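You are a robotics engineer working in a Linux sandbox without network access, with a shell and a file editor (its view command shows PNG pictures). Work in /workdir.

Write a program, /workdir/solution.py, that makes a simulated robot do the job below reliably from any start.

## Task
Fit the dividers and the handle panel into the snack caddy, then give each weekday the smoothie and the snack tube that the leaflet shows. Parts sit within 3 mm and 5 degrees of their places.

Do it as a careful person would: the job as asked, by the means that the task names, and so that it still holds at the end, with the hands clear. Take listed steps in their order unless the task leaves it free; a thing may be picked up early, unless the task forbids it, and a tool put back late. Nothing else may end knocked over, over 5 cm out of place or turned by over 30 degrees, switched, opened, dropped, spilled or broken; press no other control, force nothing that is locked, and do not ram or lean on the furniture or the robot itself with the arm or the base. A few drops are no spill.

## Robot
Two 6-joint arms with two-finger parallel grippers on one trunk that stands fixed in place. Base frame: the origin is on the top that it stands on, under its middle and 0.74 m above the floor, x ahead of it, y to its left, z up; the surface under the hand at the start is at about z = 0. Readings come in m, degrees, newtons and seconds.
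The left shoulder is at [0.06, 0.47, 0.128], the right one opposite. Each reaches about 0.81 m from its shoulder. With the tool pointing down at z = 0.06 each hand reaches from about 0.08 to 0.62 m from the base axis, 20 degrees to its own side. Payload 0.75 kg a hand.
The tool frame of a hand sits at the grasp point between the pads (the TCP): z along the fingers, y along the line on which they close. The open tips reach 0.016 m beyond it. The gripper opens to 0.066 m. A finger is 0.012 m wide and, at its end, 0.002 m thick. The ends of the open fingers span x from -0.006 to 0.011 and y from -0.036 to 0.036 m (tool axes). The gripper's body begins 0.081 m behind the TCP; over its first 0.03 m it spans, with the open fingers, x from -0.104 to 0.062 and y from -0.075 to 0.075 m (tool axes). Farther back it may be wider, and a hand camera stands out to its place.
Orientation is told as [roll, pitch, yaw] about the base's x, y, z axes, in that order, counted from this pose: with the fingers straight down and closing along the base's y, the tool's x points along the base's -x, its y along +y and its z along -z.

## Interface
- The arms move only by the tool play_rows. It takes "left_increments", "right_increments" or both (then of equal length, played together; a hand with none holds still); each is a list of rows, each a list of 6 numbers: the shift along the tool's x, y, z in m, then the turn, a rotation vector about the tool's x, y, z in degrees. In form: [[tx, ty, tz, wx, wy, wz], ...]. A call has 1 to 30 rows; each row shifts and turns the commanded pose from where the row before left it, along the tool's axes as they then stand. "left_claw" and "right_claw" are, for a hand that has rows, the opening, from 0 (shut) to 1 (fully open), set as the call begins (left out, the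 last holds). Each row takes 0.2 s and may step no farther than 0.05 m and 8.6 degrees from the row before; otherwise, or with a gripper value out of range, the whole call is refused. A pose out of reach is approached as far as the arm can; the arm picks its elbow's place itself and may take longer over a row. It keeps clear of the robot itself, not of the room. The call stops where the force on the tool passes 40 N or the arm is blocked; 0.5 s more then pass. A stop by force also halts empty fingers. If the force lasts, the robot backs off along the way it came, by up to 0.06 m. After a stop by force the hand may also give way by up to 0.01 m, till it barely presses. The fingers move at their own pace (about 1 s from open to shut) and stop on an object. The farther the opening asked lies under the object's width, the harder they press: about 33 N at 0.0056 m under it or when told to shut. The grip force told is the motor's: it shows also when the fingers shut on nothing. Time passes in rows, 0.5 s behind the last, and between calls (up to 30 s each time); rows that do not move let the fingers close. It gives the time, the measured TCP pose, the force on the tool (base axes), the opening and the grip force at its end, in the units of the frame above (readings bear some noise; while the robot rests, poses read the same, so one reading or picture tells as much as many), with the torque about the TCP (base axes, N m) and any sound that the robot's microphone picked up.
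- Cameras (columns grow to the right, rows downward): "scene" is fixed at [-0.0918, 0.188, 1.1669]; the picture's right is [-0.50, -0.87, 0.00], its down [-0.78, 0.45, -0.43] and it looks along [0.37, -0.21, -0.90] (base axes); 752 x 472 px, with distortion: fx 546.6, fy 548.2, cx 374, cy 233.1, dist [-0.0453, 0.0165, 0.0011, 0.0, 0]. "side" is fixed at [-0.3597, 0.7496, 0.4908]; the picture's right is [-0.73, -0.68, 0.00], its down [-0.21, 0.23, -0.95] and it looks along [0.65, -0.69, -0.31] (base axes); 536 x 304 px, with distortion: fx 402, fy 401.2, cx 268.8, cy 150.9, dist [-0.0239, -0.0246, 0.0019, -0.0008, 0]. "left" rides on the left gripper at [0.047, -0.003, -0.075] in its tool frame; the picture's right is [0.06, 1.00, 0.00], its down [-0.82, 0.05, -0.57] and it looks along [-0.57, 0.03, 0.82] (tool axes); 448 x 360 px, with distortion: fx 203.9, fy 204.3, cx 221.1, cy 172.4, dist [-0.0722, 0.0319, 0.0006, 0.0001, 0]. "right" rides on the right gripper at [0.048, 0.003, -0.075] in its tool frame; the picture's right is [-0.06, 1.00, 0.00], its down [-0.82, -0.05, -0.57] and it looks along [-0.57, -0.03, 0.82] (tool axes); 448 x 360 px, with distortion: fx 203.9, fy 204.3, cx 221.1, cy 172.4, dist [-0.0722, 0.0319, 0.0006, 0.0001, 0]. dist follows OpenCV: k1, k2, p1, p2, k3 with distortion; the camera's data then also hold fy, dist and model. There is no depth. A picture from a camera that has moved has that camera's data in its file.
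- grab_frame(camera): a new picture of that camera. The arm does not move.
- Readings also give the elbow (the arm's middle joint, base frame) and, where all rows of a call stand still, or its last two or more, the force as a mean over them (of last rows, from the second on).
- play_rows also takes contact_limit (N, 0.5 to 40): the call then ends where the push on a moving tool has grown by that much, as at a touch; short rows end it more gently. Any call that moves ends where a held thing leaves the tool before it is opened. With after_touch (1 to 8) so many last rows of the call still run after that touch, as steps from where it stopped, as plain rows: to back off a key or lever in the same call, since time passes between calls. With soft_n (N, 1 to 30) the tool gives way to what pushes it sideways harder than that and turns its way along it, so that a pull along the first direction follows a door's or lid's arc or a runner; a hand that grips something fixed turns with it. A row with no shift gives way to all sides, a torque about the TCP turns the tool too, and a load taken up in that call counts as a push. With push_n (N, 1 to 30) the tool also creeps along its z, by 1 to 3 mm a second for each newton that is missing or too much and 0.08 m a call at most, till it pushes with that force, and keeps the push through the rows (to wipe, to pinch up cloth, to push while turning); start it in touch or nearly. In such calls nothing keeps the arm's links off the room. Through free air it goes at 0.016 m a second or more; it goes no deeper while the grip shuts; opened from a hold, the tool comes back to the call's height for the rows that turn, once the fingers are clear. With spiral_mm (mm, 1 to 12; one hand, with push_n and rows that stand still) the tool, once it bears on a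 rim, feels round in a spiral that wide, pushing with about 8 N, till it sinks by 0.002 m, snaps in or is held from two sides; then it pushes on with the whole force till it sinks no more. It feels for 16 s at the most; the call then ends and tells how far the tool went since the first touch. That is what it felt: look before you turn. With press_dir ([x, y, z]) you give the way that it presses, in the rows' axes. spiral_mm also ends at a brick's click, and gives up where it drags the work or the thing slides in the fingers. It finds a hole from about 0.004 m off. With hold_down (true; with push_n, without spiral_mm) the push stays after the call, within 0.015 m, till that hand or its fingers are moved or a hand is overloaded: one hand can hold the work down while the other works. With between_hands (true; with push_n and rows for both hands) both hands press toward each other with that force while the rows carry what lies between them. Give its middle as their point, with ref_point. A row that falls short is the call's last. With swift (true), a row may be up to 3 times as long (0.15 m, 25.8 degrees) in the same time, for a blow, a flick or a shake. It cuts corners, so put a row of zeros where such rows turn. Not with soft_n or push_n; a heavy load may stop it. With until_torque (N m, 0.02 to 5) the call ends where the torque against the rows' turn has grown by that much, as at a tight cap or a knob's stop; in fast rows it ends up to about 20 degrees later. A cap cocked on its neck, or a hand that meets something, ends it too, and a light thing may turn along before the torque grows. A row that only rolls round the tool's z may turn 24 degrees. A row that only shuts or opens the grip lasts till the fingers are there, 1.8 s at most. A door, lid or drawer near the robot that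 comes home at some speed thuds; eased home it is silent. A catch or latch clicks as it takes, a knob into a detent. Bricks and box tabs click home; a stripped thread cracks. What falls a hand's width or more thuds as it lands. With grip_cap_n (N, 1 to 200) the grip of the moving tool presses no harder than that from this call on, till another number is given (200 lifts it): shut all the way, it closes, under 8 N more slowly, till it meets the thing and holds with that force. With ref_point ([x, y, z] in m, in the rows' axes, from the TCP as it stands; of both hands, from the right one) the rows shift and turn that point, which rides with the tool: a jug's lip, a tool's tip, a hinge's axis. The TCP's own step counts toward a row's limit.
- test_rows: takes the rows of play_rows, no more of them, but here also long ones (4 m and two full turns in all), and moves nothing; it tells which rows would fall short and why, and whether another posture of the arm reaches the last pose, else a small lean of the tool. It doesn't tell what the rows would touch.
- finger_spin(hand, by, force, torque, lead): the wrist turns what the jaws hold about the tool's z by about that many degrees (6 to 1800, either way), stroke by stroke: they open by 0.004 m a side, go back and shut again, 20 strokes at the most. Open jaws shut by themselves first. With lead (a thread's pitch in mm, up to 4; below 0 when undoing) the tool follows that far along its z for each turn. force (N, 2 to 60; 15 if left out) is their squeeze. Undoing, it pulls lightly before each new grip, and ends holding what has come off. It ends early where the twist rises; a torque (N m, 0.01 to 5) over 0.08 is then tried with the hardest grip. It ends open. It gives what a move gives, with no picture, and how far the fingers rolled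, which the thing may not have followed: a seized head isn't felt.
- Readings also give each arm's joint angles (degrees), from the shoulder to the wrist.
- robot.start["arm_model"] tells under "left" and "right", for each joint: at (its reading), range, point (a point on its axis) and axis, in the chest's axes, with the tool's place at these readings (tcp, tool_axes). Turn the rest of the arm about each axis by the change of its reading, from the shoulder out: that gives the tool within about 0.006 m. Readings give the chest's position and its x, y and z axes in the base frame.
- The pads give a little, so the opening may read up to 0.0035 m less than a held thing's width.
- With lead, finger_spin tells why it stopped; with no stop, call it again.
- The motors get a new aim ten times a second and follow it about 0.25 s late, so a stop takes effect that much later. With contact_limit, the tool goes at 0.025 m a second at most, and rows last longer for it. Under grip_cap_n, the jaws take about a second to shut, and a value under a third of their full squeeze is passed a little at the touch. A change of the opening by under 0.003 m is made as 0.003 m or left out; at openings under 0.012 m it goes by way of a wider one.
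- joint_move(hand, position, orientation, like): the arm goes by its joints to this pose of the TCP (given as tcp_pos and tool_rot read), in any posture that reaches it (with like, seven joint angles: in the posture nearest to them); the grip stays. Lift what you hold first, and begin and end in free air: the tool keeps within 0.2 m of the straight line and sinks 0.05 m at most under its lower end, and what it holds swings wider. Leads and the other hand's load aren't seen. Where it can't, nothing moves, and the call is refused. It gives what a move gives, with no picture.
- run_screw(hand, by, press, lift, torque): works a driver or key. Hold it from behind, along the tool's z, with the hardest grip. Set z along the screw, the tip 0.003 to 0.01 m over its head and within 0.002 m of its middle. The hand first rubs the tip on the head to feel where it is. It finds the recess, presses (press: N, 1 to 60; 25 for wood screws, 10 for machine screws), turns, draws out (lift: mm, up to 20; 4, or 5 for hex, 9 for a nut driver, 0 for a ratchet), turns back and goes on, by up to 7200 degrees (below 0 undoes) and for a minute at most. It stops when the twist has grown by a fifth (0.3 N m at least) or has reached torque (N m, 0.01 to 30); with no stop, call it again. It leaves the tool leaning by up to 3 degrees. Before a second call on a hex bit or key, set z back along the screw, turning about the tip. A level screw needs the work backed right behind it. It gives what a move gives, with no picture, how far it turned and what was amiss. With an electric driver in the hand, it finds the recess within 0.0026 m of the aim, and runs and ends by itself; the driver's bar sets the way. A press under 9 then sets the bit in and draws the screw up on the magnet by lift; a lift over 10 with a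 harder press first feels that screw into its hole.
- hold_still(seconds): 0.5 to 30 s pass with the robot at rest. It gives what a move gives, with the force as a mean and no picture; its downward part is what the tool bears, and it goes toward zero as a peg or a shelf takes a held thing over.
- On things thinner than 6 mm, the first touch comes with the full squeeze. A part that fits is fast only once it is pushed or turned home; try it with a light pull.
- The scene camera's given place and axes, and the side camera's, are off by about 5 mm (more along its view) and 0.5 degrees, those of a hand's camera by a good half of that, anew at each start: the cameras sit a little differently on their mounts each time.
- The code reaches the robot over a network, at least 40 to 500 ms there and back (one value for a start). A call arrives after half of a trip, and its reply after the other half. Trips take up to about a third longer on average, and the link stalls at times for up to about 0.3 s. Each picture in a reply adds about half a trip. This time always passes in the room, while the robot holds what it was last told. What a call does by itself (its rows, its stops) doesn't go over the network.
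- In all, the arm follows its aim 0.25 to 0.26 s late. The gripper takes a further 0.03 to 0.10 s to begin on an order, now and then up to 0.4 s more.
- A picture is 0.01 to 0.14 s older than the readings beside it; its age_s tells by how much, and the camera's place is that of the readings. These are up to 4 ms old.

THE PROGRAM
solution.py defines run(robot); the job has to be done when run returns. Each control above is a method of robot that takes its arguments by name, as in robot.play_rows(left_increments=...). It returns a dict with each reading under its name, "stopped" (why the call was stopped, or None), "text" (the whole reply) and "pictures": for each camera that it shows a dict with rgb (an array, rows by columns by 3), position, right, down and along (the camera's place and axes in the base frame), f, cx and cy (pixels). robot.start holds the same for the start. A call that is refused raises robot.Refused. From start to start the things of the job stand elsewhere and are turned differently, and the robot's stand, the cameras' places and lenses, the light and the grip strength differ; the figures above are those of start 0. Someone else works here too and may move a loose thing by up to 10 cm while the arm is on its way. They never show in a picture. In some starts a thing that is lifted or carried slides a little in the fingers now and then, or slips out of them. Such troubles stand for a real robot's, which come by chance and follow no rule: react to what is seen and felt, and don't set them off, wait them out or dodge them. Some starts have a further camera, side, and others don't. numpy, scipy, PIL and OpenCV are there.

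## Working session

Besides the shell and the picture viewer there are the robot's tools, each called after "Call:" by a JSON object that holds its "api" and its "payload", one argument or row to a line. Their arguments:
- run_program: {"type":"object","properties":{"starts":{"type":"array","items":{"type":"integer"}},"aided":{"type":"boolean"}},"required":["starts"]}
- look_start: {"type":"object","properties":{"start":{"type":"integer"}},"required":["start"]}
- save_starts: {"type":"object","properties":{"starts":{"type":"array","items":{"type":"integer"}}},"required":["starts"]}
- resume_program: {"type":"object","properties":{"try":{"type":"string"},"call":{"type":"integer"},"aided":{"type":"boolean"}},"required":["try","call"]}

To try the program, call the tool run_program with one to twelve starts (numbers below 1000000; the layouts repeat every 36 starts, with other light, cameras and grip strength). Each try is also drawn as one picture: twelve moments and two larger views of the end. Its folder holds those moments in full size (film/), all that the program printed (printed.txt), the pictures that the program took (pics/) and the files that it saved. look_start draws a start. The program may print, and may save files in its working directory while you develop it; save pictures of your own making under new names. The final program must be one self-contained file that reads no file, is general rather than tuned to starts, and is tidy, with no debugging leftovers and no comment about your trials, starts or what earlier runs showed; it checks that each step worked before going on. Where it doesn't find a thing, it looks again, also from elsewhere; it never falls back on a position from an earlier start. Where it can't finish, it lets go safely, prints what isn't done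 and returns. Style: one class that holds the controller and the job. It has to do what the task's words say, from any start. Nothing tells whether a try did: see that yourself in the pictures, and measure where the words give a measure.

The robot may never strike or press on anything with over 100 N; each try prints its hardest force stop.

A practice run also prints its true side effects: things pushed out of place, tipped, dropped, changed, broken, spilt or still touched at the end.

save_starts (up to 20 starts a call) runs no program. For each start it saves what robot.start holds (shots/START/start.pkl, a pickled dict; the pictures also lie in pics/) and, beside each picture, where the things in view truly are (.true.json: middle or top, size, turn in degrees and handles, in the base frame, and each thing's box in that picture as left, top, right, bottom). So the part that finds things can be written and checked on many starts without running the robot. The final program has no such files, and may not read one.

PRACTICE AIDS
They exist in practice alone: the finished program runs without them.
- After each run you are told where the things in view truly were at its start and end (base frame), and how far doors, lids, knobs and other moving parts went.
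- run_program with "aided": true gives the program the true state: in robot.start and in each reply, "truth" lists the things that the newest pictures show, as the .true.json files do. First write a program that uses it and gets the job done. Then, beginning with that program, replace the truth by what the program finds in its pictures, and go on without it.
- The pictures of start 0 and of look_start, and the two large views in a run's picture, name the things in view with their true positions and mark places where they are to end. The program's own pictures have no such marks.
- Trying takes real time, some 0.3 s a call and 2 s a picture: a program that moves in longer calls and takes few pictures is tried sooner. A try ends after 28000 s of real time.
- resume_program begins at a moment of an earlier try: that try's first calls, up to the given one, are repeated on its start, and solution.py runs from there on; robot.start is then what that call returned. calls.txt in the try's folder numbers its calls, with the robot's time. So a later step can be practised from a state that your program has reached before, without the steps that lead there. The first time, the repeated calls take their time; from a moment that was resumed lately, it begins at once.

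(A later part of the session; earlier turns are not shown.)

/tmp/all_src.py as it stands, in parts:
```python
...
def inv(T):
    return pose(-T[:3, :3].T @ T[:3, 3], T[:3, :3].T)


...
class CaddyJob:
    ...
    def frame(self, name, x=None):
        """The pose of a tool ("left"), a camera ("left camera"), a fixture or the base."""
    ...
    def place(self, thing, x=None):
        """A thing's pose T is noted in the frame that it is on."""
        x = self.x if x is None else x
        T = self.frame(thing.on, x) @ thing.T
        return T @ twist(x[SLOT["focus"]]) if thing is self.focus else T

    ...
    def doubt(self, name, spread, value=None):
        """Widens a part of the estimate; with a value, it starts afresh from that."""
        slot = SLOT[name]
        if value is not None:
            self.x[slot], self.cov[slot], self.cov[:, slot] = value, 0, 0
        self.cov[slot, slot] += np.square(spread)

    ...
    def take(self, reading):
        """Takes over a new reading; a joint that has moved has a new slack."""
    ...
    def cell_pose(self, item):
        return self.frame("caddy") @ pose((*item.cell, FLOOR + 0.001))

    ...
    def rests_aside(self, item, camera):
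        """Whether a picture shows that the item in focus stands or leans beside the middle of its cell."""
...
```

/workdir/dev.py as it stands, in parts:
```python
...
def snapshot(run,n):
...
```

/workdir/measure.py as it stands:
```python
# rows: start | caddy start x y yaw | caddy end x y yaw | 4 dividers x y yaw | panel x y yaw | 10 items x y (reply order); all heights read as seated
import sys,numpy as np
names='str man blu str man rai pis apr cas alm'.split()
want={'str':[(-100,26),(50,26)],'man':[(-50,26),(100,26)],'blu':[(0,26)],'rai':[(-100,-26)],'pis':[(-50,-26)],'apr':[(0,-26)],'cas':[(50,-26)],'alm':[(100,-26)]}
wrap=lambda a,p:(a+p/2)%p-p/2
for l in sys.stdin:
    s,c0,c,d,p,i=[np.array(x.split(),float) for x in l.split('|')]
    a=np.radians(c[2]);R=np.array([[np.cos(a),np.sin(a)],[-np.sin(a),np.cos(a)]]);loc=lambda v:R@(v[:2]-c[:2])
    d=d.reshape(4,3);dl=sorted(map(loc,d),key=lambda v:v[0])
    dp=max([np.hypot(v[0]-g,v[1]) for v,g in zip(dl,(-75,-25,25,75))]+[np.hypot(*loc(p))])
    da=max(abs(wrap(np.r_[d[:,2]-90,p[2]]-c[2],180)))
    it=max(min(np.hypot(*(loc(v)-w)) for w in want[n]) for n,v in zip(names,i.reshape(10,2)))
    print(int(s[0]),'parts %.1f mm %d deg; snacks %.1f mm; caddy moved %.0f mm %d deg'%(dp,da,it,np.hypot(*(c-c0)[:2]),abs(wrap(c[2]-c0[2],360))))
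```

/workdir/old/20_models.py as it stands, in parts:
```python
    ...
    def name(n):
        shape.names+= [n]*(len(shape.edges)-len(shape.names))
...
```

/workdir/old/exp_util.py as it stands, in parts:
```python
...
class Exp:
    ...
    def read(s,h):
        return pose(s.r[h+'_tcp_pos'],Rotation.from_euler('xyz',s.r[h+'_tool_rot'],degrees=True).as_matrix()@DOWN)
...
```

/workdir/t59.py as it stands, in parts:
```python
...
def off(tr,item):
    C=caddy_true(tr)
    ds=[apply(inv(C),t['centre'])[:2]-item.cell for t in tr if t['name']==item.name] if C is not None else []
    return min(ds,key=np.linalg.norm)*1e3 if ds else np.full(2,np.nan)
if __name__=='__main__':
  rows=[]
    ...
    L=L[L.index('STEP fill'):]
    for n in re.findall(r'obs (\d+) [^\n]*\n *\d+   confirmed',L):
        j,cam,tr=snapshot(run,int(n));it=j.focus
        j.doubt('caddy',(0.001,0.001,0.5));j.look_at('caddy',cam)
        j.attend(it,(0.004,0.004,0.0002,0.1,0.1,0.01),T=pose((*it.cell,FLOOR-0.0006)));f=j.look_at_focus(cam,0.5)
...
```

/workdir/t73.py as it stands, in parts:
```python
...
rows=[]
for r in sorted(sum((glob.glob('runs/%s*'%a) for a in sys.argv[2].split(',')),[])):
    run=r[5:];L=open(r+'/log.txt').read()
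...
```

View /workdir/runs/037_start134510/film.png

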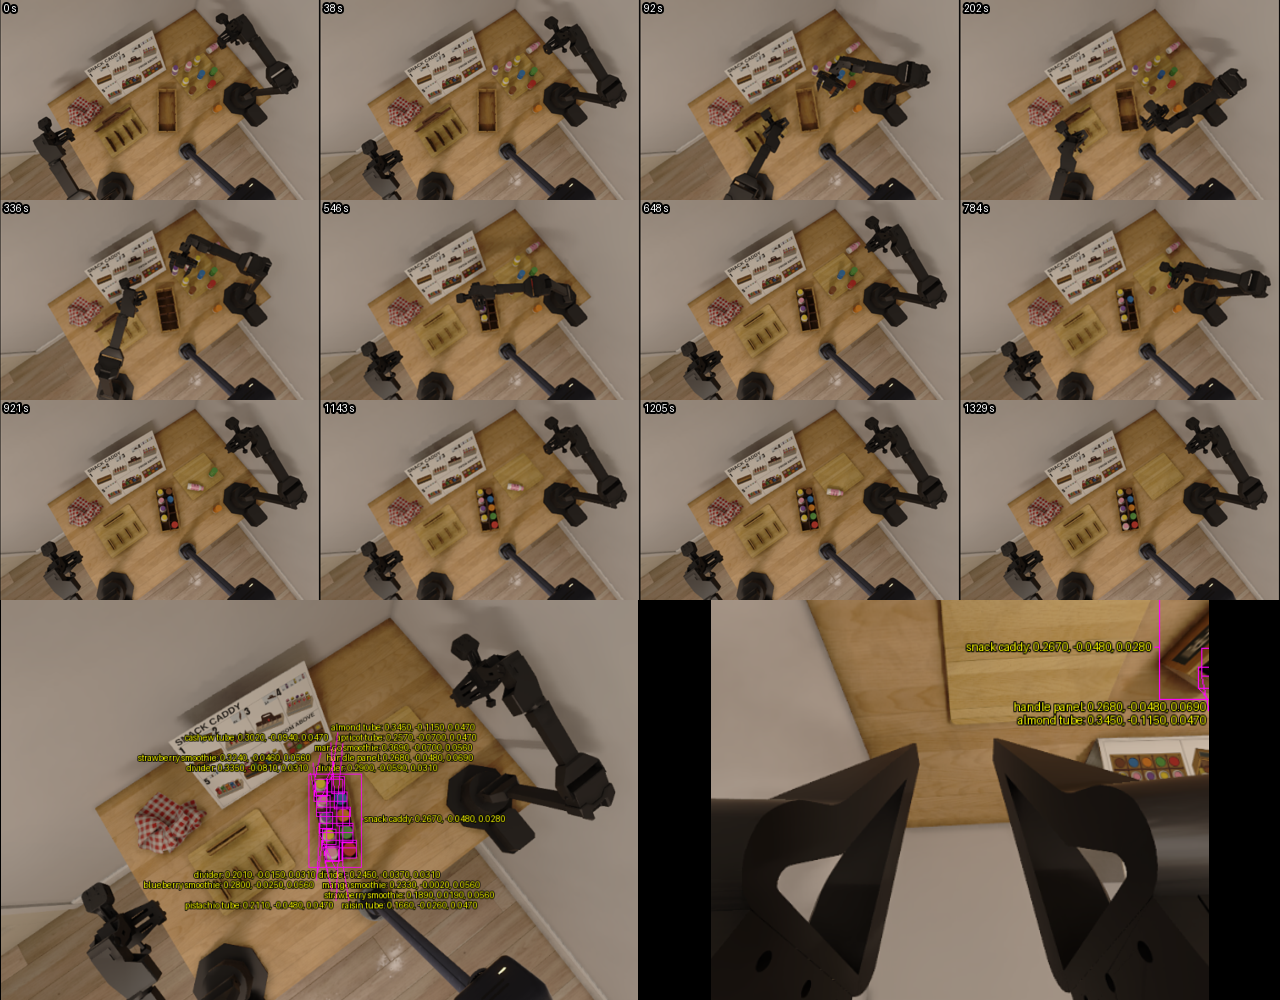

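Call:
{"api": "run_program", "payload": {
  "starts": [228672,90290,349719,479616,398836,40129,134741,67664,877706,933777,717715,613373],
  "aided": false
}}

```text
start 228672: the program ran to its end; ended at 981 s after 504 calls; force stops 0; side effects: none; picture: runs/038_start228672/film.png
truly, at the start (base frame, m): snack caddy middle [0.218, -0.07, 0.028], turned 13.0 degrees; divider middle [0.293, 0.342, 0.034], turned 0.0 degrees; divider middle [0.293, 0.282, 0.034], turned 0.0 degrees; divider middle [0.293, 0.222, 0.034], turned 0.0 degrees; divider middle [0.293, 0.162, 0.034], turned 0.0 degrees; handle panel middle [0.408, 0.252, 0.072], turned -90.0 degrees; strawberry smoothie middle [0.408, -0.315, 0.059], turned -105.0 degrees; mango smoothie middle [0.417, -0.169, 0.05], turned 98.0 degrees; blueberry smoothie middle [0.331, -0.337, 0.059], turned -11.0 degrees; strawberry smoothie middle [0.478, -0.554, 0.02], turned 3.0 degrees; mango smoothie middle [0.408, -0.381, 0.059], turned -69.0 degrees; raisin tube middle [0.171, -0.257, 0.018], turned -91.0 degrees; pistachio tube middle [0.272, -0.426, 0.05], turned -71.0 degrees; apricot tube middle [0.071, -0.334, 0.041], turned 2.0 degrees; cashew tube middle [0.342, -0.241, 0.05], turned 7.0 degrees; almond tube middle [0.432, -0.23, 0.05], turned -101.0 degrees
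truly, at the end (base frame, m): snack caddy middle [0.219, -0.041, 0.028], turned 3.0 degrees; divider middle [0.144, -0.045, 0.031], turned -87.0 degrees; divider middle [0.194, -0.042, 0.031], turned -87.0 degrees; divider middle [0.243, -0.04, 0.031], turned -87.0 degrees; divider middle [0.294, -0.037, 0.031], turned -87.0 degrees; handle panel middle [0.219, -0.041, 0.069], turned -177.0 degrees; strawberry smoothie middle [0.268, -0.013, 0.056], turned -57.0 degrees; mango smoothie middle [0.167, -0.018, 0.056], turned 147.0 degrees; blueberry smoothie middle [0.217, -0.016, 0.056], turned 52.0 degrees; strawberry smoothie middle [0.117, -0.02, 0.056], turned 9.0 degrees; mango smoothie middle [0.318, -0.01, 0.056], turned -32.0 degrees; raisin tube middle [0.12, -0.072, 0.047], turned -66.0 degrees; pistachio tube middle [0.17, -0.069, 0.047], turned -21.0 degrees; apricot tube middle [0.221, -0.066, 0.047], turned -147.0 degrees; cashew tube middle [0.271, -0.065, 0.047], turned 84.0 degrees; almond tube middle [0.32, -0.062, 0.047], turned 6.0 degrees
Looking again, as the right arm reports: stopped in row 8 (right hand): the held thing left the tool.

start 90290: the program ran to its end; ended at 739 s after 470 calls; force stops 0; side effects: none; picture: runs/038_start90290/film.png
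truly, at the start (base frame, m): snack caddy middle [0.309, -0.026, 0.028], turned -18.0 degrees; divider middle [0.293, 0.342, 0.034], turned 0.0 degrees; divider middle [0.293, 0.282, 0.034], turned 0.0 degrees; divider middle [0.293, 0.222, 0.034], turned 0.0 degrees; divider middle [0.293, 0.162, 0.034], turned 0.0 degrees; handle panel middle [0.408, 0.252, 0.072], turned -90.0 degrees; strawberry smoothie middle [0.378, -0.314, 0.059], turned -179.0 degrees; mango smoothie middle [0.333, -0.249, 0.059], turned -96.0 degrees; blueberry smoothie middle [0.408, -0.249, 0.059], turned -87.0 degrees; strawberry smoothie middle [0.382, -0.467, 0.059], turned -111.0 degrees; mango smoothie middle [0.408, -0.381, 0.059], turned -69.0 degrees; raisin tube middle [0.059, -0.259, 0.041], turned 28.0 degrees; pistachio tube middle [0.345, -0.392, 0.05], turned 70.0 degrees; apricot tube middle [0.255, -0.345, 0.05], turned 168.0 degrees; cashew tube middle [0.319, -0.321, 0.05], turned -57.0 degrees; almond tube middle [0.258, -0.249, 0.05], turned -108.0 degrees
truly, at the end (base frame, m): snack caddy middle [0.307, -0.025, 0.028], turned -18.0 degrees; divider middle [0.236, -0.003, 0.031], turned -108.0 degrees; divider middle [0.283, -0.018, 0.031], turned -108.0 degrees; divider middle [0.33, -0.033, 0.031], turned -108.0 degrees; divider middle [0.378, -0.048, 0.031], turned -108.0 degrees; handle panel middle [0.307, -0.026, 0.069], turned 162.0 degrees; strawberry smoothie middle [0.362, -0.016, 0.056], turned -166.0 degrees; mango smoothie middle [0.267, 0.014, 0.056], turned -54.0 degrees; blueberry smoothie middle [0.315, 0.0, 0.056], turned -45.0 degrees; strawberry smoothie middle [0.219, 0.03, 0.056], turned -39.0 degrees; mango smoothie middle [0.41,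 -0.032, 0.056], turned -11.0 degrees; raisin tube middle [0.204, -0.02, 0.047], turned 176.0 degrees; pistachio tube middle [0.252, -0.034, 0.047], turned 113.0 degrees; apricot tube middle [0.3, -0.053, 0.047], turned 77.0 degrees; cashew tube middle [0.346, -0.064, 0.047], turned 31.0 degrees; almond tube middle [0.394, -0.08, 0.047], turned 54.0 degrees

start 349719: the program ran to its end; ended at 897 s after 490 calls; force stops 0; side effects: none; picture: runs/038_start349719/film.png
truly, at the start (base frame, m): snack caddy middle [0.244, -0.027, 0.028], turned -37.0 degrees; divider middle [0.293, 0.342, 0.034], turned 0.0 degrees; divider middle [0.293, 0.282, 0.034], turned 0.0 degrees; divider middle [0.293, 0.222, 0.034], turned 0.0 degrees; divider middle [0.293, 0.162, 0.034], turned 0.0 degrees; handle panel middle [0.408, 0.252, 0.072], turned -90.0 degrees; strawberry smoothie middle [0.424, -0.388, 0.059], turned 118.0 degrees; mango smoothie middle [0.429, -0.179, 0.05], turned 33.0 degrees; blueberry smoothie middle [0.408, -0.249, 0.059], turned -87.0 degrees; strawberry smoothie middle [0.428, -0.469, 0.059], turned -75.0 degrees; mango smoothie middle [0.33, -0.222, 0.059], turned -139.0 degrees; raisin tube middle [0.097, -0.343, 0.041], turned -40.0 degrees; pistachio tube middle [0.318, -0.412, 0.05], turned 25.0 degrees; apricot tube middle [0.116, -0.28, 0.041], turned -89.0 degrees; cashew tube middle [0.333, -0.315, 0.05], turned -100.0 degrees; almond tube middle [0.258, -0.249, 0.05], turned -108.0 degrees
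truly, at the end (base frame, m): snack caddy middle [0.246, -0.028, 0.028], turned -37.0 degrees; divider middle [0.306, -0.073, 0.031], turned -127.0 degrees; divider middle [0.266, -0.043, 0.031], turned -127.0 degrees; divider middle [0.226, -0.013, 0.031], turned -127.0 degrees; divider middle [0.186, 0.017, 0.031], turned 53.0 degrees; handle panel middle [0.246, -0.028, 0.069], turned 143.0 degrees; strawberry smoothie middle [0.181, 0.053, 0.056], turned 155.0 degrees; mango smoothie middle [0.342, -0.066, 0.056], turned 42.0 degrees; blueberry smoothie middle [0.26, -0.007, 0.056], turned -64.0 degrees; strawberry smoothie middle [0.301, -0.038, 0.056], turned -37.0 degrees; mango smoothie middle [0.222, 0.023, 0.056], turned -117.0 degrees; raisin tube middle [0.15, 0.012, 0.047], turned 116.0 degrees; pistachio tube middle [0.19, -0.019, 0.047], turned 17.0 degrees; apricot tube middle [0.23, -0.048, 0.047], turned 40.0 degrees; cashew tube middle [0.271, -0.079, 0.047], turned -49.0 degrees; almond tube middle [0.311, -0.107, 0.047], turned 95.0 degrees
Looking again, as the caddy is not where it was.

start 479616: the program ran to its end; ended at 858 s after 517 calls; force stops 0; side effects: none; picture: runs/038_start479616/film.png
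truly, at the start (base frame, m): snack caddy middle [0.278, -0.043, 0.028], turned 67.0 degrees; divider middle [0.293, 0.342, 0.034], turned 0.0 degrees; divider middle [0.293, 0.282, 0.034], turned 0.0 degrees; divider middle [0.293, 0.222, 0.034], turned 0.0 degrees; divider middle [0.293, 0.162, 0.034], turned 0.0 degrees; handle panel middle [0.408, 0.252, 0.072], turned -90.0 degrees; strawberry smoothie middle [0.408, -0.315, 0.059], turned -105.0 degrees; mango smoothie middle [0.246, -0.436, 0.059], turned 88.0 degrees; blueberry smoothie middle [0.355, -0.233, 0.059], turned -9.0 degrees; strawberry smoothie middle [0.351, -0.475, 0.059], turned -32.0 degrees; mango smoothie middle [0.408, -0.381, 0.059], turned -69.0 degrees; raisin tube middle [0.115, -0.253, 0.041], turned -127.0 degrees; pistachio tube middle [0.445, -0.15, 0.018], turned -11.0 degrees; apricot tube middle [0.185, -0.272, 0.041], turned 27.0 degrees; cashew tube middle [0.296, -0.351, 0.05], turned 14.0 degrees; almond tube middle [0.258, -0.249, 0.05], turned -108.0 degrees
truly, at the end (base frame, m): snack caddy middle [0.276, -0.041, 0.028], turned 68.0 degrees; divider middle [0.248, -0.11, 0.031], turned -22.0 degrees; divider middle [0.267, -0.063, 0.031], turned -22.0 degrees; divider middle [0.285, -0.018, 0.031], turned -22.0 degrees; divider middle [0.304, 0.029, 0.031], turned -22.0 degrees; handle panel middle [0.277, -0.04, 0.069], turned 69.0 degrees; strawberry smoothie middle [0.272, 0.015, 0.056], turned 8.0 degrees; mango smoothie middle [0.289, 0.062, 0.056], turned 110.0 degrees; blueberry smoothie middle [0.252, -0.032, 0.056], turned 104.0 degrees; strawberry smoothie middle [0.215, -0.124, 0.056], turned 36.0 degrees; mango smoothie middle [0.234, -0.077, 0.056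], turned 75.0 degrees; raisin tube middle [0.263, -0.144, 0.047], turned -76.0 degrees; pistachio tube middle [0.281, -0.097, 0.047], turned -131.0 degrees; apricot tube middle [0.3, -0.05, 0.047], turned -11.0 degrees; cashew tube middle [0.318, -0.005, 0.047], turned -8.0 degrees; almond tube middle [0.338, 0.042, 0.047], turned 170.0 degrees

start 398836: the program ran to its end; ended at 840 s after 441 calls; force stops 0; side effects: none; picture: runs/038_start398836/film.png
truly, at the start (base frame, m): snack caddy middle [0.252, -0.066, 0.028], turned -29.0 degrees; divider middle [0.293, 0.342, 0.034], turned 0.0 degrees; divider middle [0.293, 0.282, 0.034], turned 0.0 degrees; divider middle [0.293, 0.222, 0.034], turned 0.0 degrees; divider middle [0.293, 0.162, 0.034], turned 0.0 degrees; handle panel middle [0.408, 0.252, 0.072], turned -90.0 degrees; strawberry smoothie middle [0.416, -0.316, 0.059], turned -100.0 degrees; mango smoothie middle [0.336, -0.257, 0.059], turned -91.0 degrees; blueberry smoothie middle [0.41, -0.25, 0.059], turned -82.0 degrees; strawberry smoothie middle [0.333, -0.458, 0.059], turned 134.0 degrees; mango smoothie middle [0.422, -0.382, 0.059], turned -64.0 degrees; raisin tube middle [0.251, -0.339, 0.05], turned -118.0 degrees; pistachio tube middle [0.348, -0.389, 0.05], turned -79.0 degrees; apricot tube middle [0.168, -0.385, 0.041], turned 103.0 degrees; cashew tube middle [0.342, -0.323, 0.05], turned -95.0 degrees; almond tube middle [0.267, -0.25, 0.05], turned 82.0 degrees
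truly, at the end (base frame, m): snack caddy middle [0.251, -0.068, 0.028], turned -29.0 degrees; divider middle [0.274, -0.08, 0.031], turned -119.0 degrees; divider middle [0.317, -0.105, 0.031], turned -119.0 degrees; divider middle [0.23, -0.056, 0.031], turned -119.0 degrees; divider middle [0.186, -0.031, 0.031], turned -119.0 degrees; handle panel middle [0.251, -0.068, 0.069], turned 151.0 degrees; strawberry smoothie middle [0.307, -0.069, 0.056], turned -83.0 degrees; mango smoothie middle [0.22, -0.02, 0.056], turned -75.0 degrees; blueberry smoothie middle [0.263, -0.045, 0.056], turned -50.0 degrees; strawberry smoothie middle [0.177, 0.003, 0.056], turned -164.0 degrees; mango smoothie middle [0.351, -0.094, 0.056], turned -33.0 degrees; raisin tube middle [0.152, -0.041, 0.047], turned 78.0 degrees; pistachio tube middle [0.195, -0.067, 0.047], turned -34.0 degrees; apricot tube middle [0.239, -0.092, 0.047], turned -75.0 degrees; cashew tube middle [0.284, -0.113, 0.047], turned -63.0 degrees; almond tube middle [0.326, -0.138, 0.047], turned 144.0 degrees

start 40129: the program ran to its end; ended at 880 s after 518 calls; force stops 0; side effects: none; picture: runs/038_start40129/film.png
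truly, at the start (base frame, m): snack caddy middle [0.235, -0.043, 0.028], turned -176.0 degrees; divider middle [0.293, 0.342, 0.034], turned 0.0 degrees; divider middle [0.293, 0.282, 0.034], turned 0.0 degrees; divider middle [0.293, 0.222, 0.034], turned 0.0 degrees; divider middle [0.293, 0.162, 0.034], turned 0.0 degrees; handle panel middle [0.408, 0.252, 0.072], turned -90.0 degrees; strawberry smoothie middle [0.408, -0.315, 0.059], turned -105.0 degrees; mango smoothie middle [0.333, -0.249, 0.059], turned -96.0 degrees; blueberry smoothie middle [0.325, -0.322, 0.059], turned -72.0 degrees; strawberry smoothie middle [0.311, -0.555, 0.019], turned 1.0 degrees; mango smoothie middle [0.423, -0.396, 0.059], turned -158.0 degrees; raisin tube middle [0.251, -0.358, 0.05], turned 169.0 degrees; pistachio tube middle [0.307, -0.411, 0.05], turned -84.0 degrees; apricot tube middle [0.108, -0.319, 0.041], turned -151.0 degrees; cashew tube middle [0.451, -0.169, 0.041], turned 116.0 degrees; almond tube middle [0.241, -0.224, 0.05], turned -133.0 degrees
truly, at the end (base frame, m): snack caddy middle [0.235, -0.043, 0.028], turned -176.0 degrees; divider middle [0.16, -0.049, 0.031], turned -86.0 degrees; divider middle [0.211, -0.045, 0.031], turned -86.0 degrees; divider middle [0.26, -0.041, 0.031], turned -86.0 degrees; divider middle [0.31, -0.038, 0.031], turned -86.0 degrees; handle panel middle [0.235, -0.043, 0.069], turned -176.0 degrees; strawberry smoothie middle [0.188, -0.072, 0.056], turned -57.0 degrees; mango smoothie middle [0.287, -0.064, 0.056], turned 145.0 degrees; blueberry smoothie middle [0.237, -0.068, 0.056], turned -172.0 degrees; strawberry smoothie middle [0.338, -0.062, 0.056], turned -14.0 degrees; mango smoothie middle [0.137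, -0.075, 0.056], turned -79.0 degrees; raisin tube middle [0.332, -0.01, 0.047], turned 170.0 degrees; pistachio tube middle [0.283, -0.014, 0.047], turned -20.0 degrees; apricot tube middle [0.233, -0.018, 0.047], turned -101.0 degrees; cashew tube middle [0.183, -0.021, 0.047], turned 179.0 degrees; almond tube middle [0.133, -0.024, 0.047], turned -53.0 degrees
Looking again, as the right arm reports: stopped in row 5 (right hand): the held thing left the tool.

start 134741: the program ran to its end; ended at 892 s after 520 calls; force stops 0; side effects: none; picture: runs/038_start134741/film.png
truly, at the start (base frame, m): snack caddy middle [0.241, 0.011, 0.028], turned 172.0 degrees; divider middle [0.293, 0.342, 0.034], turned 0.0 degrees; divider middle [0.293, 0.282, 0.034], turned 0.0 degrees; divider middle [0.293, 0.222, 0.034], turned 0.0 degrees; divider middle [0.293, 0.162, 0.034], turned 0.0 degrees; handle panel middle [0.408, 0.252, 0.072], turned -90.0 degrees; strawberry smoothie middle [0.411, -0.183, 0.05], turned 59.0 degrees; mango smoothie middle [0.423, -0.262, 0.059], turned 174.0 degrees; blueberry smoothie middle [0.403, -0.365, 0.059], turned 120.0 degrees; strawberry smoothie middle [0.355, -0.559, 0.019], turned -4.0 degrees; mango smoothie middle [0.272, -0.427, 0.059], turned 58.0 degrees; raisin tube middle [0.258, -0.315, 0.05], turned -76.0 degrees; pistachio tube middle [0.438, -0.438, 0.05], turned 25.0 degrees; apricot tube middle [0.057, -0.273, 0.041], turned 93.0 degrees; cashew tube middle [0.333, -0.315, 0.05], turned -100.0 degrees; almond tube middle [0.258, -0.249, 0.05], turned -108.0 degrees
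truly, at the end (base frame, m): snack caddy middle [0.239, 0.011, 0.028], turned 172.0 degrees; divider middle [0.165, 0.02, 0.031], turned -98.0 degrees; divider middle [0.214, 0.014, 0.031], turned -98.0 degrees; divider middle [0.264, 0.007, 0.031], turned -97.0 degrees; divider middle [0.313, 0.001, 0.031], turned -97.0 degrees; handle panel middle [0.24, 0.011, 0.069], turned -8.0 degrees; strawberry smoothie middle [0.186, -0.009, 0.056], turned 81.0 degrees; mango smoothie middle [0.287, -0.021, 0.056], turned -132.0 degrees; blueberry smoothie middle [0.236, -0.014, 0.056], turned -172.0 degrees; strawberry smoothie middle [0.336, -0.028, 0.056], turned 20.0 degrees; mango smoothie middle [0.136, -0.002, 0.056], turned 125.0 degrees; raisin tube middle [0.342, 0.023, 0.047], turned 100.0 degrees; pistachio tube middle [0.293, 0.03, 0.047], turned 78.0 degrees; apricot tube middle [0.243, 0.036, 0.047], turned 71.0 degrees; cashew tube middle [0.193, 0.043, 0.047], turned -17.0 degrees; almond tube middle [0.144, 0.05, 0.047], turned 155.0 degrees
Looking again, as the right arm reports: stopped in row 4 (right hand): the held thing left the tool.

start 67664: the program ran to its end; ended at 1006 s after 565 calls; force stops 0; side effects: none; picture: runs/038_start67664/film.png
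truly, at the start (base frame, m): snack caddy middle [0.304, -0.06, 0.028], turned 160.0 degrees; divider middle [0.293, 0.342, 0.034], turned 0.0 degrees; divider middle [0.293, 0.282, 0.034], turned 0.0 degrees; divider middle [0.293, 0.222, 0.034], turned 0.0 degrees; divider middle [0.293, 0.162, 0.034], turned 0.0 degrees; handle panel middle [0.408, 0.252, 0.072], turned -90.0 degrees; strawberry smoothie middle [0.408, -0.315, 0.059], turned -104.0 degrees; mango smoothie middle [0.332, -0.25, 0.059], turned -95.0 degrees; blueberry smoothie middle [0.437, -0.234, 0.059], turned 80.0 degrees; strawberry smoothie middle [0.524, -0.453, 0.019], turned 94.0 degrees; mango smoothie middle [0.434, -0.387, 0.059], turned -124.0 degrees; raisin tube middle [0.245, -0.345, 0.05], turned 16.0 degrees; pistachio tube middle [0.319, -0.413, 0.05], turned -123.0 degrees; apricot tube middle [0.147, -0.254, 0.041], turned -174.0 degrees; cashew tube middle [0.333, -0.316, 0.05], turned -99.0 degrees; almond tube middle [0.257, -0.251, 0.05], turned -107.0 degrees
truly, at the end (base frame, m): snack caddy middle [0.294, -0.042, 0.028], turned 170.0 degrees; divider middle [0.22, -0.03, 0.031], turned -100.0 degrees; divider middle [0.269, -0.038, 0.031], turned -100.0 degrees; divider middle [0.318, -0.047, 0.031], turned -100.0 degrees; divider middle [0.368, -0.056, 0.031], turned -100.0 degrees; handle panel middle [0.294, -0.043, 0.069], turned 170.0 degrees; strawberry smoothie middle [0.24, -0.059, 0.056], turned -69.0 degrees; mango smoothie middle [0.338, -0.077, 0.056], turned 135.0 degrees; blueberry smoothie middle [0.289, -0.067, 0.056], turned 115.0 degrees; strawberry smoothie middle [0.388, -0.085, 0.056], turned 85.0 degrees; mango smoothie middle [0.191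, -0.052, 0.056], turned 58.0 degrees; raisin tube middle [0.397, -0.034, 0.047], turned -130.0 degrees; pistachio tube middle [0.347, -0.026, 0.047], turned -87.0 degrees; apricot tube middle [0.298, -0.017, 0.047], turned -166.0 degrees; cashew tube middle [0.249, -0.008, 0.047], turned -49.0 degrees; almond tube middle [0.199, 0.0, 0.047], turned -13.0 degrees
Looking again, as the blueberry smoothie is not where it was.
Looking again, as the right arm reports: stopped in row 8 (right hand): the held thing left the tool.

start 877706: the program ran to its end; ended at 1085 s after 547 calls; force stops 0; side effects: none; picture: runs/038_start877706/film.png
truly, at the start (base frame, m): snack caddy middle [0.286, -0.015, 0.028], turned -156.0 degrees; divider middle [0.293, 0.342, 0.034], turned 0.0 degrees; divider middle [0.293, 0.282, 0.034], turned 0.0 degrees; divider middle [0.293, 0.222, 0.034], turned 0.0 degrees; divider middle [0.293, 0.162, 0.034], turned 0.0 degrees; handle panel middle [0.408, 0.252, 0.072], turned -90.0 degrees; strawberry smoothie middle [0.398, -0.305, 0.059], turned -80.0 degrees; mango smoothie middle [0.424, -0.182, 0.05], turned 177.0 degrees; blueberry smoothie middle [0.408, -0.249, 0.059], turned -87.0 degrees; strawberry smoothie middle [0.436, -0.462, 0.059], turned -77.0 degrees; mango smoothie middle [0.509, -0.39, 0.02], turned -91.0 degrees; raisin tube middle [0.143, -0.265, 0.041], turned 99.0 degrees; pistachio tube middle [0.26, -0.436, 0.05], turned 84.0 degrees; apricot tube middle [0.274, -0.376, 0.05], turned -119.0 degrees; cashew tube middle [0.328, -0.232, 0.05], turned -43.0 degrees; almond tube middle [0.258, -0.249, 0.05], turned -108.0 degrees
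truly, at the end (base frame, m): snack caddy middle [0.288, 0.007, 0.028], turned -167.0 degrees; divider middle [0.215, -0.01, 0.031], turned -77.0 degrees; divider middle [0.264, 0.001, 0.031], turned -77.0 degrees; divider middle [0.313, 0.013, 0.031], turned -77.0 degrees; divider middle [0.361, 0.024, 0.031], turned -77.0 degrees; handle panel middle [0.287, 0.007, 0.069], turned 13.0 degrees; strawberry smoothie middle [0.245, -0.03, 0.056], turned -22.0 degrees; mango smoothie middle [0.343, -0.006, 0.056], turned -111.0 degrees; blueberry smoothie middle [0.293, -0.018, 0.056], turned 161.0 degrees; strawberry smoothie middle [0.392, 0.005, 0.056], turned -50.0 degrees; mango smoothie middle [0.197, -0.04, 0.056], turned -110.0 degrees; raisin tube middle [0.376, 0.056, 0.047], turned -96.0 degrees; pistachio tube middle [0.331, 0.043, 0.047], turned -67.0 degrees; apricot tube middle [0.282, 0.032, 0.047], turned -61.0 degrees; cashew tube middle [0.234, 0.021, 0.047], turned -150.0 degrees; almond tube middle [0.185, 0.009, 0.047], turned -125.0 degrees
Looking again, as the right arm reports: stopped in row 30 (right hand): the held thing left the tool.

start 933777: the program ran to its end; ended at 959 s after 469 calls; force stops 0; side effects: none; picture: runs/038_start933777/film.png
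truly, at the start (base frame, m): snack caddy middle [0.219, -0.058, 0.028], turned 50.0 degrees; divider middle [0.243, 0.342, 0.034], turned 0.0 degrees; divider middle [0.243, 0.282, 0.034], turned 0.0 degrees; divider middle [0.243, 0.222, 0.034], turned 0.0 degrees; divider middle [0.243, 0.162, 0.034], turned 0.0 degrees; handle panel middle [0.358, 0.252, 0.072], turned -90.0 degrees; strawberry smoothie middle [0.358, -0.315, 0.059], turned -105.0 degrees; mango smoothie middle [0.283, -0.249, 0.059], turned -96.0 degrees; blueberry smoothie middle [0.358, -0.249, 0.059], turned -87.0 degrees; strawberry smoothie middle [0.199, -0.555, 0.019], turned 178.0 degrees; mango smoothie middle [0.35, -0.433, 0.059], turned -31.0 degrees; raisin tube middle [0.217, -0.4, 0.05], turned 161.0 degrees; pistachio tube middle [0.283, -0.408, 0.05], turned 28.0 degrees; apricot tube middle [0.034, -0.283, 0.041], turned 117.0 degrees; cashew tube middle [0.285, -0.344, 0.05], turned -153.0 degrees; almond tube middle [0.208, -0.249, 0.05], turned -108.0 degrees
truly, at the end (base frame, m): snack caddy middle [0.219, -0.058, 0.028], turned 50.0 degrees; divider middle [0.171, -0.117, 0.031], turned -40.0 degrees; divider middle [0.203, -0.078, 0.031], turned -40.0 degrees; divider middle [0.235, -0.04, 0.031], turned -40.0 degrees; divider middle [0.267, -0.001, 0.031], turned -40.0 degrees; handle panel middle [0.219, -0.059, 0.069], turned 50.0 degrees; strawberry smoothie middle [0.232, -0.004, 0.056], turned -9.0 degrees; mango smoothie middle [0.167, -0.081, 0.056], turned 14.0 degrees; blueberry smoothie middle [0.198, -0.041, 0.056], turned 23.0 degrees; strawberry smoothie middle [0.135, -0.119, 0.056], turned -156.0 degrees; mango smoothie middle [0.264, 0.034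, 0.056], turned 34.0 degrees; raisin tube middle [0.175, -0.152, 0.047], turned -148.0 degrees; pistachio tube middle [0.207, -0.114, 0.047], turned 93.0 degrees; apricot tube middle [0.239, -0.075, 0.047], turned 18.0 degrees; cashew tube middle [0.271, -0.037, 0.047], turned 167.0 degrees; almond tube middle [0.304, 0.0, 0.047], turned -163.0 degrees

start 717715: the program ran to its end; ended at 1035 s after 583 calls; force stops 0; side effects: none; picture: runs/038_start717715/film.png
truly, at the start (base frame, m): snack caddy middle [0.275, -0.042, 0.028], turned -79.0 degrees; divider middle [0.293, 0.342, 0.034], turned 0.0 degrees; divider middle [0.293, 0.282, 0.034], turned 0.0 degrees; divider middle [0.293, 0.222, 0.034], turned 0.0 degrees; divider middle [0.293, 0.162, 0.034], turned 0.0 degrees; handle panel middle [0.408, 0.252, 0.072], turned -90.0 degrees; strawberry smoothie middle [0.408, -0.315, 0.059], turned -105.0 degrees; mango smoothie middle [0.321, -0.246, 0.059], turned -110.0 degrees; blueberry smoothie middle [0.507, -0.29, 0.02], turned -92.0 degrees; strawberry smoothie middle [0.336, -0.464, 0.059], turned -61.0 degrees; mango smoothie middle [0.265, -0.418, 0.059], turned 100.0 degrees; raisin tube middle [0.129, -0.263, 0.041], turned 84.0 degrees; pistachio tube middle [0.333, -0.381, 0.05], turned -84.0 degrees; apricot tube middle [0.225, -0.333, 0.05], turned 40.0 degrees; cashew tube middle [0.333, -0.315, 0.05], turned -100.0 degrees; almond tube middle [0.421, -0.169, 0.041], turned -137.0 degrees
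truly, at the end (base frame, m): snack caddy middle [0.263, -0.036, 0.028], turned -80.0 degrees; divider middle [0.275, -0.111, 0.031], turned 9.0 degrees; divider middle [0.267, -0.062, 0.031], turned 10.0 degrees; divider middle [0.259, -0.012, 0.031], turned 10.0 degrees; divider middle [0.251, 0.038, 0.031], turned 9.0 degrees; handle panel middle [0.263, -0.037, 0.069], turned 100.0 degrees; strawberry smoothie middle [0.296, -0.082, 0.056], turned -141.0 degrees; mango smoothie middle [0.279, 0.016, 0.056], turned 49.0 degrees; blueberry smoothie middle [0.288, -0.032, 0.056], turned 177.0 degrees; strawberry smoothie middle [0.271, 0.066, 0.056], turned 8.0 degrees; mango smoothie middle [0.305, -0.131, 0.056], turned 152.0 degrees; raisin tube middle [0.22, 0.057, 0.047], turned -149.0 degrees; pistachio tube middle [0.229, 0.008, 0.047], turned 15.0 degrees; apricot tube middle [0.237, -0.04, 0.047], turned -129.0 degrees; cashew tube middle [0.245, -0.09, 0.047], turned -92.0 degrees; almond tube middle [0.253, -0.139, 0.047], turned -118.0 degrees
Looking again, as the caddy is not where it was.
Looking again, as the right arm reports: stopped in row 5 (right hand): the held thing left the tool.

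start 613373: the program ran to its end; ended at 1068 s after 567 calls; force stops 0; side effects: none; picture: runs/038_start613373/film.png
truly, at the start (base frame, m): snack caddy middle [0.27, -0.041, 0.028], turned 118.0 degrees; divider middle [0.293, 0.342, 0.034], turned 0.0 degrees; divider middle [0.293, 0.282, 0.034], turned 0.0 degrees; divider middle [0.293, 0.222, 0.034], turned 0.0 degrees; divider middle [0.293, 0.162, 0.034], turned 0.0 degrees; handle panel middle [0.408, 0.252, 0.072], turned -90.0 degrees; strawberry smoothie middle [0.428, -0.292, 0.059], turned 165.0 degrees; mango smoothie middle [0.27, -0.429, 0.059], turned 135.0 degrees; blueberry smoothie middle [0.406, -0.224, 0.059], turned -24.0 degrees; strawberry smoothie middle [0.438, -0.558, 0.019], turned 3.0 degrees; mango smoothie middle [0.408, -0.381, 0.059], turned -69.0 degrees; raisin tube middle [0.258, -0.315, 0.05], turned -76.0 degrees; pistachio tube middle [0.331, -0.231, 0.05], turned -16.0 degrees; apricot tube middle [0.12, -0.347, 0.041], turned -104.0 degrees; cashew tube middle [0.354, -0.322, 0.05], turned 90.0 degrees; almond tube middle [0.258, -0.249, 0.05], turned -108.0 degrees
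truly, at the end (base frame, m): snack caddy middle [0.262, -0.036, 0.028], turned 119.0 degrees; divider middle [0.299, -0.102, 0.031], turned -151.0 degrees; divider middle [0.275, -0.058, 0.031], turned -151.0 degrees; divider middle [0.25, -0.015, 0.031], turned -151.0 degrees; divider middle [0.225, 0.03, 0.031], turned -151.0 degrees; handle panel middle [0.263, -0.036, 0.069], turned 119.0 degrees; strawberry smoothie middle [0.215, -0.005, 0.056], turned 149.0 degrees; mango smoothie middle [0.264, -0.094, 0.056], turned 149.0 degrees; blueberry smoothie middle [0.24, -0.049, 0.056], turned 154.0 degrees; strawberry smoothie middle [0.289, -0.136, 0.056], turned 15.0 degrees; mango smoothie middle [0.191, 0.037, 0.056], turned -10.0 degrees; raisin tube middle [0.335, -0.111, 0.047], turned -17.0 degrees; pistachio tube middle [0.31, -0.067, 0.047], turned -47.0 degrees; apricot tube middle [0.284, -0.023, 0.047], turned -136.0 degrees; cashew tube middle [0.262, 0.02, 0.047], turned 121.0 degrees; almond tube middle [0.235, 0.064, 0.047], turned 27.0 degrees
```

```bash
cd /workdir && cat > runs/038_rows.txt <<'E'
228672|218 -70 13|219 -41 3|144 -45 -87 194 -42 -87 243 -40 -87 294 -37 -87|219 -41 -177|268 -13 167 -18 217 -16 117 -20 318 -10 120 -72 170 -69 221 -66 271 -65 320 -62
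90290|309 -26 -18|307 -25 -18|236 -3 -108 283 -18 -108 330 -33 -108 378 -48 -108|307 -26 162|362 -16 267 14 315 0 219 30 410 -32 204 -20 252 -34 300 -53 346 -64 394 -80
349719|244 -27 -37|246 -28 -37|306 -73 -127 266 -43 -127 226 -13 -127 186 17 53|246 -28 143|181 53 342 -66 260 -7 301 -38 222 23 150 12 190 -19 230 -48 271 -79 311 -107
479616|278 -43 67|276 -41 68|248 -110 -22 267 -63 -22 285 -18 -22 304 29 -22|277 -40 69|272 15 289 62 252 -32 215 -124 234 -77 263 -144 281 -97 300 -50 318 -5 338 42
398836|252 -66 -29|251 -68 -29|274 -80 -119 317 -105 -119 230 -56 -119 186 -31 -119|251 -68 151|307 -69 220 -20 263 -45 177 3 351 -94 152 -41 195 -67 239 -92 284 -113 326 -138
40129|235 -43 -176|235 -43 -176|160 -49 -86 211 -45 -86 260 -41 -86 310 -38 -86|235 -43 -176|188 -72 287 -64 237 -68 338 -62 137 -75 332 -10 283 -14 233 -18 183 -21 133 -24
134741|241 11 172|239 11 172|165 20 -98 214 14 -98 264 7 -97 313 1 -97|240 11 -8|186 -9 287 -21 236 -14 336 -28 136 -2 342 23 293 30 243 36 193 43 144 50
67664|304 -60 160|294 -42 170|220 -30 -100 269 -38 -100 318 -47 -100 368 -56 -100|294 -43 170|240 -59 338 -77 289 -67 388 -85 191 -52 397 -34 347 -26 298 -17 249 -8 199 0
877706|286 -15 -156|288 7 -167|215 -10 -77 264 1 -77 313 13 -77 361 24 -77|287 7 13|245 -30 343 -6 293 -18 392 5 197 -40 376 56 331 43 282 32 234 21 185 9
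933777|219 -58 50|219 -58 50|171 -117 -40 203 -78 -40 235 -40 -40 267 -1 -40|219 -59 50|232 -4 167 -81 198 -41 135 -119 264 34 175 -152 207 -114 239 -75 271 -37 304 0
717715|275 -42 -79|263 -36 -80|275 -111 9 267 -62 10 259 -12 10 251 38 9|263 -37 100|296 -82 279 16 288 -32 271 66 305 -131 220 57 229 8 237 -40 245 -90 253 -139
613373|270 -41 118|262 -36 119|299 -102 -151 275 -58 -151 250 -15 -151 225 30 -151|263 -36 119|215 -5 264 -94 240 -49 289 -136 191 37 335 -111 310 -67 284 -23 262 20 235 64
E
python3 measure.py < runs/038_rows.txt | tee runs/038_measured.txt
cmp solution.py old/solution_clean_b.py && echo same; grep -n -i -E '\b(trial|run [0-9]|start [0-9]|debug|todo)' solution.py; grep -n 'print(' solution.py
```

```text
228672 parts 1.0 mm 0 deg; snacks 1.2 mm; caddy moved 29 mm 10 deg
90290 parts 1.2 mm 0 deg; snacks 3.4 mm; caddy moved 2 mm 0 deg
349719 parts 0.2 mm 0 deg; snacks 2.1 mm; caddy moved 2 mm 0 deg
479616 parts 1.4 mm 1 deg; snacks 1.4 mm; caddy moved 3 mm 1 deg
398836 parts 1.1 mm 0 deg; snacks 2.7 mm; caddy moved 2 mm 0 deg
40129 parts 1.0 mm 0 deg; snacks 1.5 mm; caddy moved 0 mm 0 deg
134741 parts 1.5 mm 1 deg; snacks 2.2 mm; caddy moved 2 mm 0 deg
67664 parts 1.0 mm 0 deg; snacks 1.8 mm; caddy moved 21 mm 10 deg
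877706 parts 1.0 mm 0 deg; snacks 3.8 mm; caddy moved 22 mm 11 deg
933777 parts 1.6 mm 0 deg; snacks 2.1 mm; caddy moved 0 mm 0 deg
717715 parts 1.5 mm 1 deg; snacks 2.0 mm; caddy moved 13 mm 1 deg
613373 parts 1.0 mm 0 deg; snacks 1.9 mm; caddy moved 9 mm 1 deg
same
2326:                print(f"Looking again, as {trouble}.")
2336:            print(f"Not done, as {trouble}. Not in the caddy:", ", ".join(left_out + ["all snacks"] * (not self.items)))
```

```bash
cd /workdir && ls runs/038_start877706 | head; ls runs/038_start877706/pics | wc -l; ls runs/038_start877706/pics | tail -5; sed -n '500,512p' runs/038_start877706/calls.txt | cut -c1-200; cat runs/038_start877706/pics/$(ls runs/038_start877706/pics | grep json | tail -1) | head -c 600
```

```text
calls.txt
film
film.png
pics
printed.txt
solution.py
408
591_right.png
593_right.json
593_right.png
596_right.json
596_right.png
500 969.8 s grab_frame
501 971.7 s play_rows
502 972.0 s grab_frame
503 974.8 s play_rows
504 975.1 s grab_frame
505 987.8 s play_rows
506 992.4 s play_rows
507 992.7 s grab_frame
508 1005.3 s play_rows
509 1005.6 s grab_frame
510 1009.1 s play_rows
511 1009.5 s grab_frame
512 1011.1 s play_rows
{"position": [0.1726, -0.0775, 0.2325], "right": [-0.8386, 0.5443, -0.0173], "down": [0.4383, 0.6935, 0.5719], "along": [0.3233, 0.472, -0.8201], "f": 203.9, "cx": 221.1, "cy": 172.4, "fy": 204.3, "dist": [-0.0722, 0.0319, 0.0006, 0.0001, 0], "model": "radial", "age_s": 0.046}
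```

```bash
cd /workdir && cat > t80.py <<'E'
import cv2,glob,json,numpy as np,sys
out=[]
for run,test in(('038_start877706',lambda r,g,b:r>2.2*g and r>2.2*b and abs(g-b)<0.35*g),('038_start90290',lambda r,g,b:1.3*g<r<2*g and g>1.8*b)):
    ims=[]
    for f in sorted(glob.glob('runs/%s/pics/*_[lr]*.png'%run)):
        im=cv2.imread(f);b,g,r=im[150:165,215:230].reshape(-1,3).mean(0);p=json.load(open(f[:-3]+'json'))['position']
        if test(r,g,b) and p[1]>-0.2:
            t=im[20:250,110:340].copy();cv2.putText(t,f.split('/')[-1][:5]+' %d'%(p[2]*1e3),(2,12),0,0.45,(255,255,255));ims.append(t)
    print(run,len(ims));ims=ims[-14:]
    while len(ims)%7: ims.append(ims[0]*0)
    out+=[np.hstack(ims[i:i+7]) for i in range(0,len(ims),7)]
cv2.imwrite('v/a.png',np.vstack(out))
E
python3 t80.py
```

```text
038_start877706 4
038_start90290 19
```

View /workdir/v/a.png

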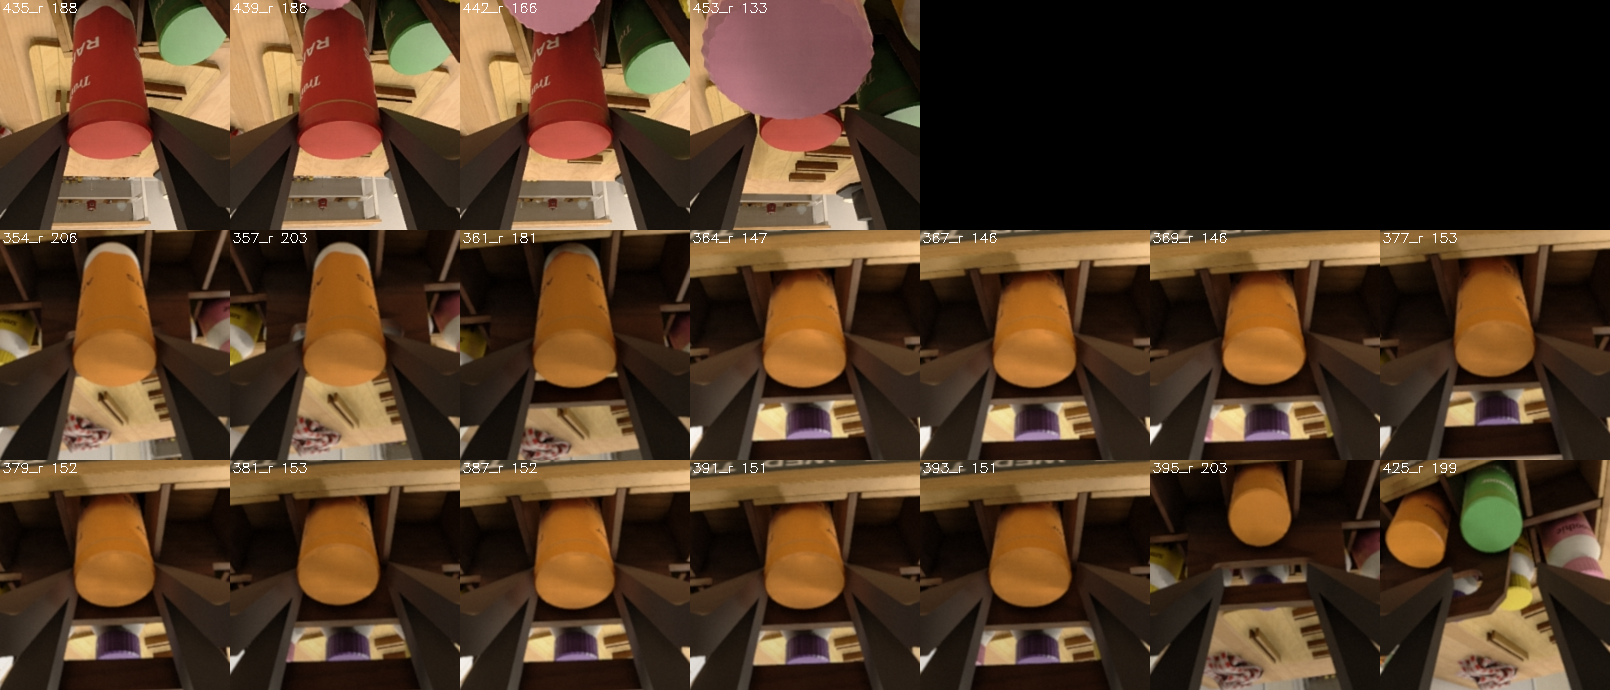

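```bash
cd /workdir && ls runs/038_start877706/pics | grep png | awk -F_ '$1>=435 && $1<=462' | tr '\n' ' '; echo; python3 - <<'E'
import glob,re
n=0
for f in sorted(glob.glob('/workdir/runs/03[3-6]_*/log.txt')):
    L=open(f).read()
    if 'STEP fill' not in L: continue
    for b in L[L.index('STEP fill'):].split(' MOVE ')[1:]:
        if 'confirmed' not in b: continue
        b=b[:b.index('confirmed')];n+=1
        if ' foot ' in b and ('scene e324' in b[b.index(' foot '):] or ' rest ' not in b): print(f[14:-8],b.split('\n')[0][:34],re.findall(r'obs (\d+) scene e324 +(\S+) (\[.*?\])',b),'rest' if ' rest ' in b else 'NO REST')
print(n)
E
```

```text
435_right.png 439_right.png 442_right.png 446_right.png 449_right.png 451_right.png 453_right.png 455_right.png 457_right.png 460_right.png 
033_start588045 cashew tube right 10 gaps [22.   2 [] NO REST
033_start588045 raisin tube right 20 gaps [22.   8 [] NO REST
033_start78030 pistachio tube right 10 gaps [22.  [] NO REST
033_start904589 apricot tube left 10 gaps [20.9  2 [] NO REST
034_start451430 pistachio tube right 10 gaps [14.6 [] NO REST
035_start114329 pistachio tube right 10 gaps [22.  [] NO REST
035_start6085 pistachio tube right 10 gaps [11.9 [] NO REST
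035_start6085 cashew tube right 10 gaps [22.   4 [] NO REST
379
```

```bash
cd /workdir && cat > t81.py <<'E'
# is a second look from above, fused with the look at release, nearer the truth?
exec(open("t59.py").read().split("if __name__")[0])
np.set_printoptions(precision=1,suppress=True);rows=[]
for r in sorted(sum((glob.glob('runs/%s*'%a) for a in sys.argv[2].split(',')),[])):
    run=r[5:];L=open(r+'/log.txt').read()
    if 'STEP fill' not in L: continue
    for n in map(int,re.findall(r'obs (\d+) [^\n]*\n *\d+   confirmed',L[L.index('STEP fill'):])):
        j,cam,tr=snapshot(run,n-1);k,cam2,tr2=snapshot(run,n);it=j.focus
        if it.on!='caddy' or abs(cam2.T[2,3]-cam.T[2,3]-0.05)>0.015: continue
        est=lambda:(inv(j.cell_pose(it))@j.place(it))[:2,3]*1e3
        j.rests_aside(it,cam);a=est();j.take(k.reading);cam2.T=j.frame(cam2.name)
        j.doubt('focus',(0.0007,0.0007,0,0,0,0));j.rests_aside(it,cam2)
        rows.append((run,n,it.name[:3],off(tr2,it),a,est()))
pickle.dump(rows,open('/tmp/t81_%s.pkl'%sys.argv[1],'wb'))
E
(python3 t81.py a 033,036 & sleep 3; python3 t81.py b 034,035; wait); python3 - <<'E'
import pickle,numpy as np
np.set_printoptions(precision=1,suppress=True);N=np.linalg.norm
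R=[r for a in'ab' for r in pickle.load(open('/tmp/t81_%s.pkl'%a,'rb')) if N(r[3])<20]
for k in(4,5):
    E=np.array([r[k]-r[3] for r in R]);print(len(R),np.sqrt((E**2).mean(0))*10,(N(E,axis=1)>1.5).sum(),(N(E,axis=1)>2).sum(),N(E,axis=1).max())
for r in R:
    if max(N(r[3]),N(r[5]))>2.25: print(*r)
E
```

```text
379 [5.4 6.3] 18 2 2.155102077030318
379 [4.9 5.5] 6 1 2.3900364653320514
033_start904589 174 apr [5.1 2.7] [5.  2.6] [7.4 1.9]
036_start273463 179 rai [-1.9  0.6] [-2.4  0.5] [-2.8  0.1]
034_start251272 93 blu [ 1.2 -2.1] [ 0.8 -1.2] [ 0.7 -1.3]
034_start451430 156 rai [0.9 2.1] [0.4 1.9] [0.6 1.3]
034_start902843 141 pis [-0.3  2.8] [-0.6  1.9] [-0.7  2.1]
```

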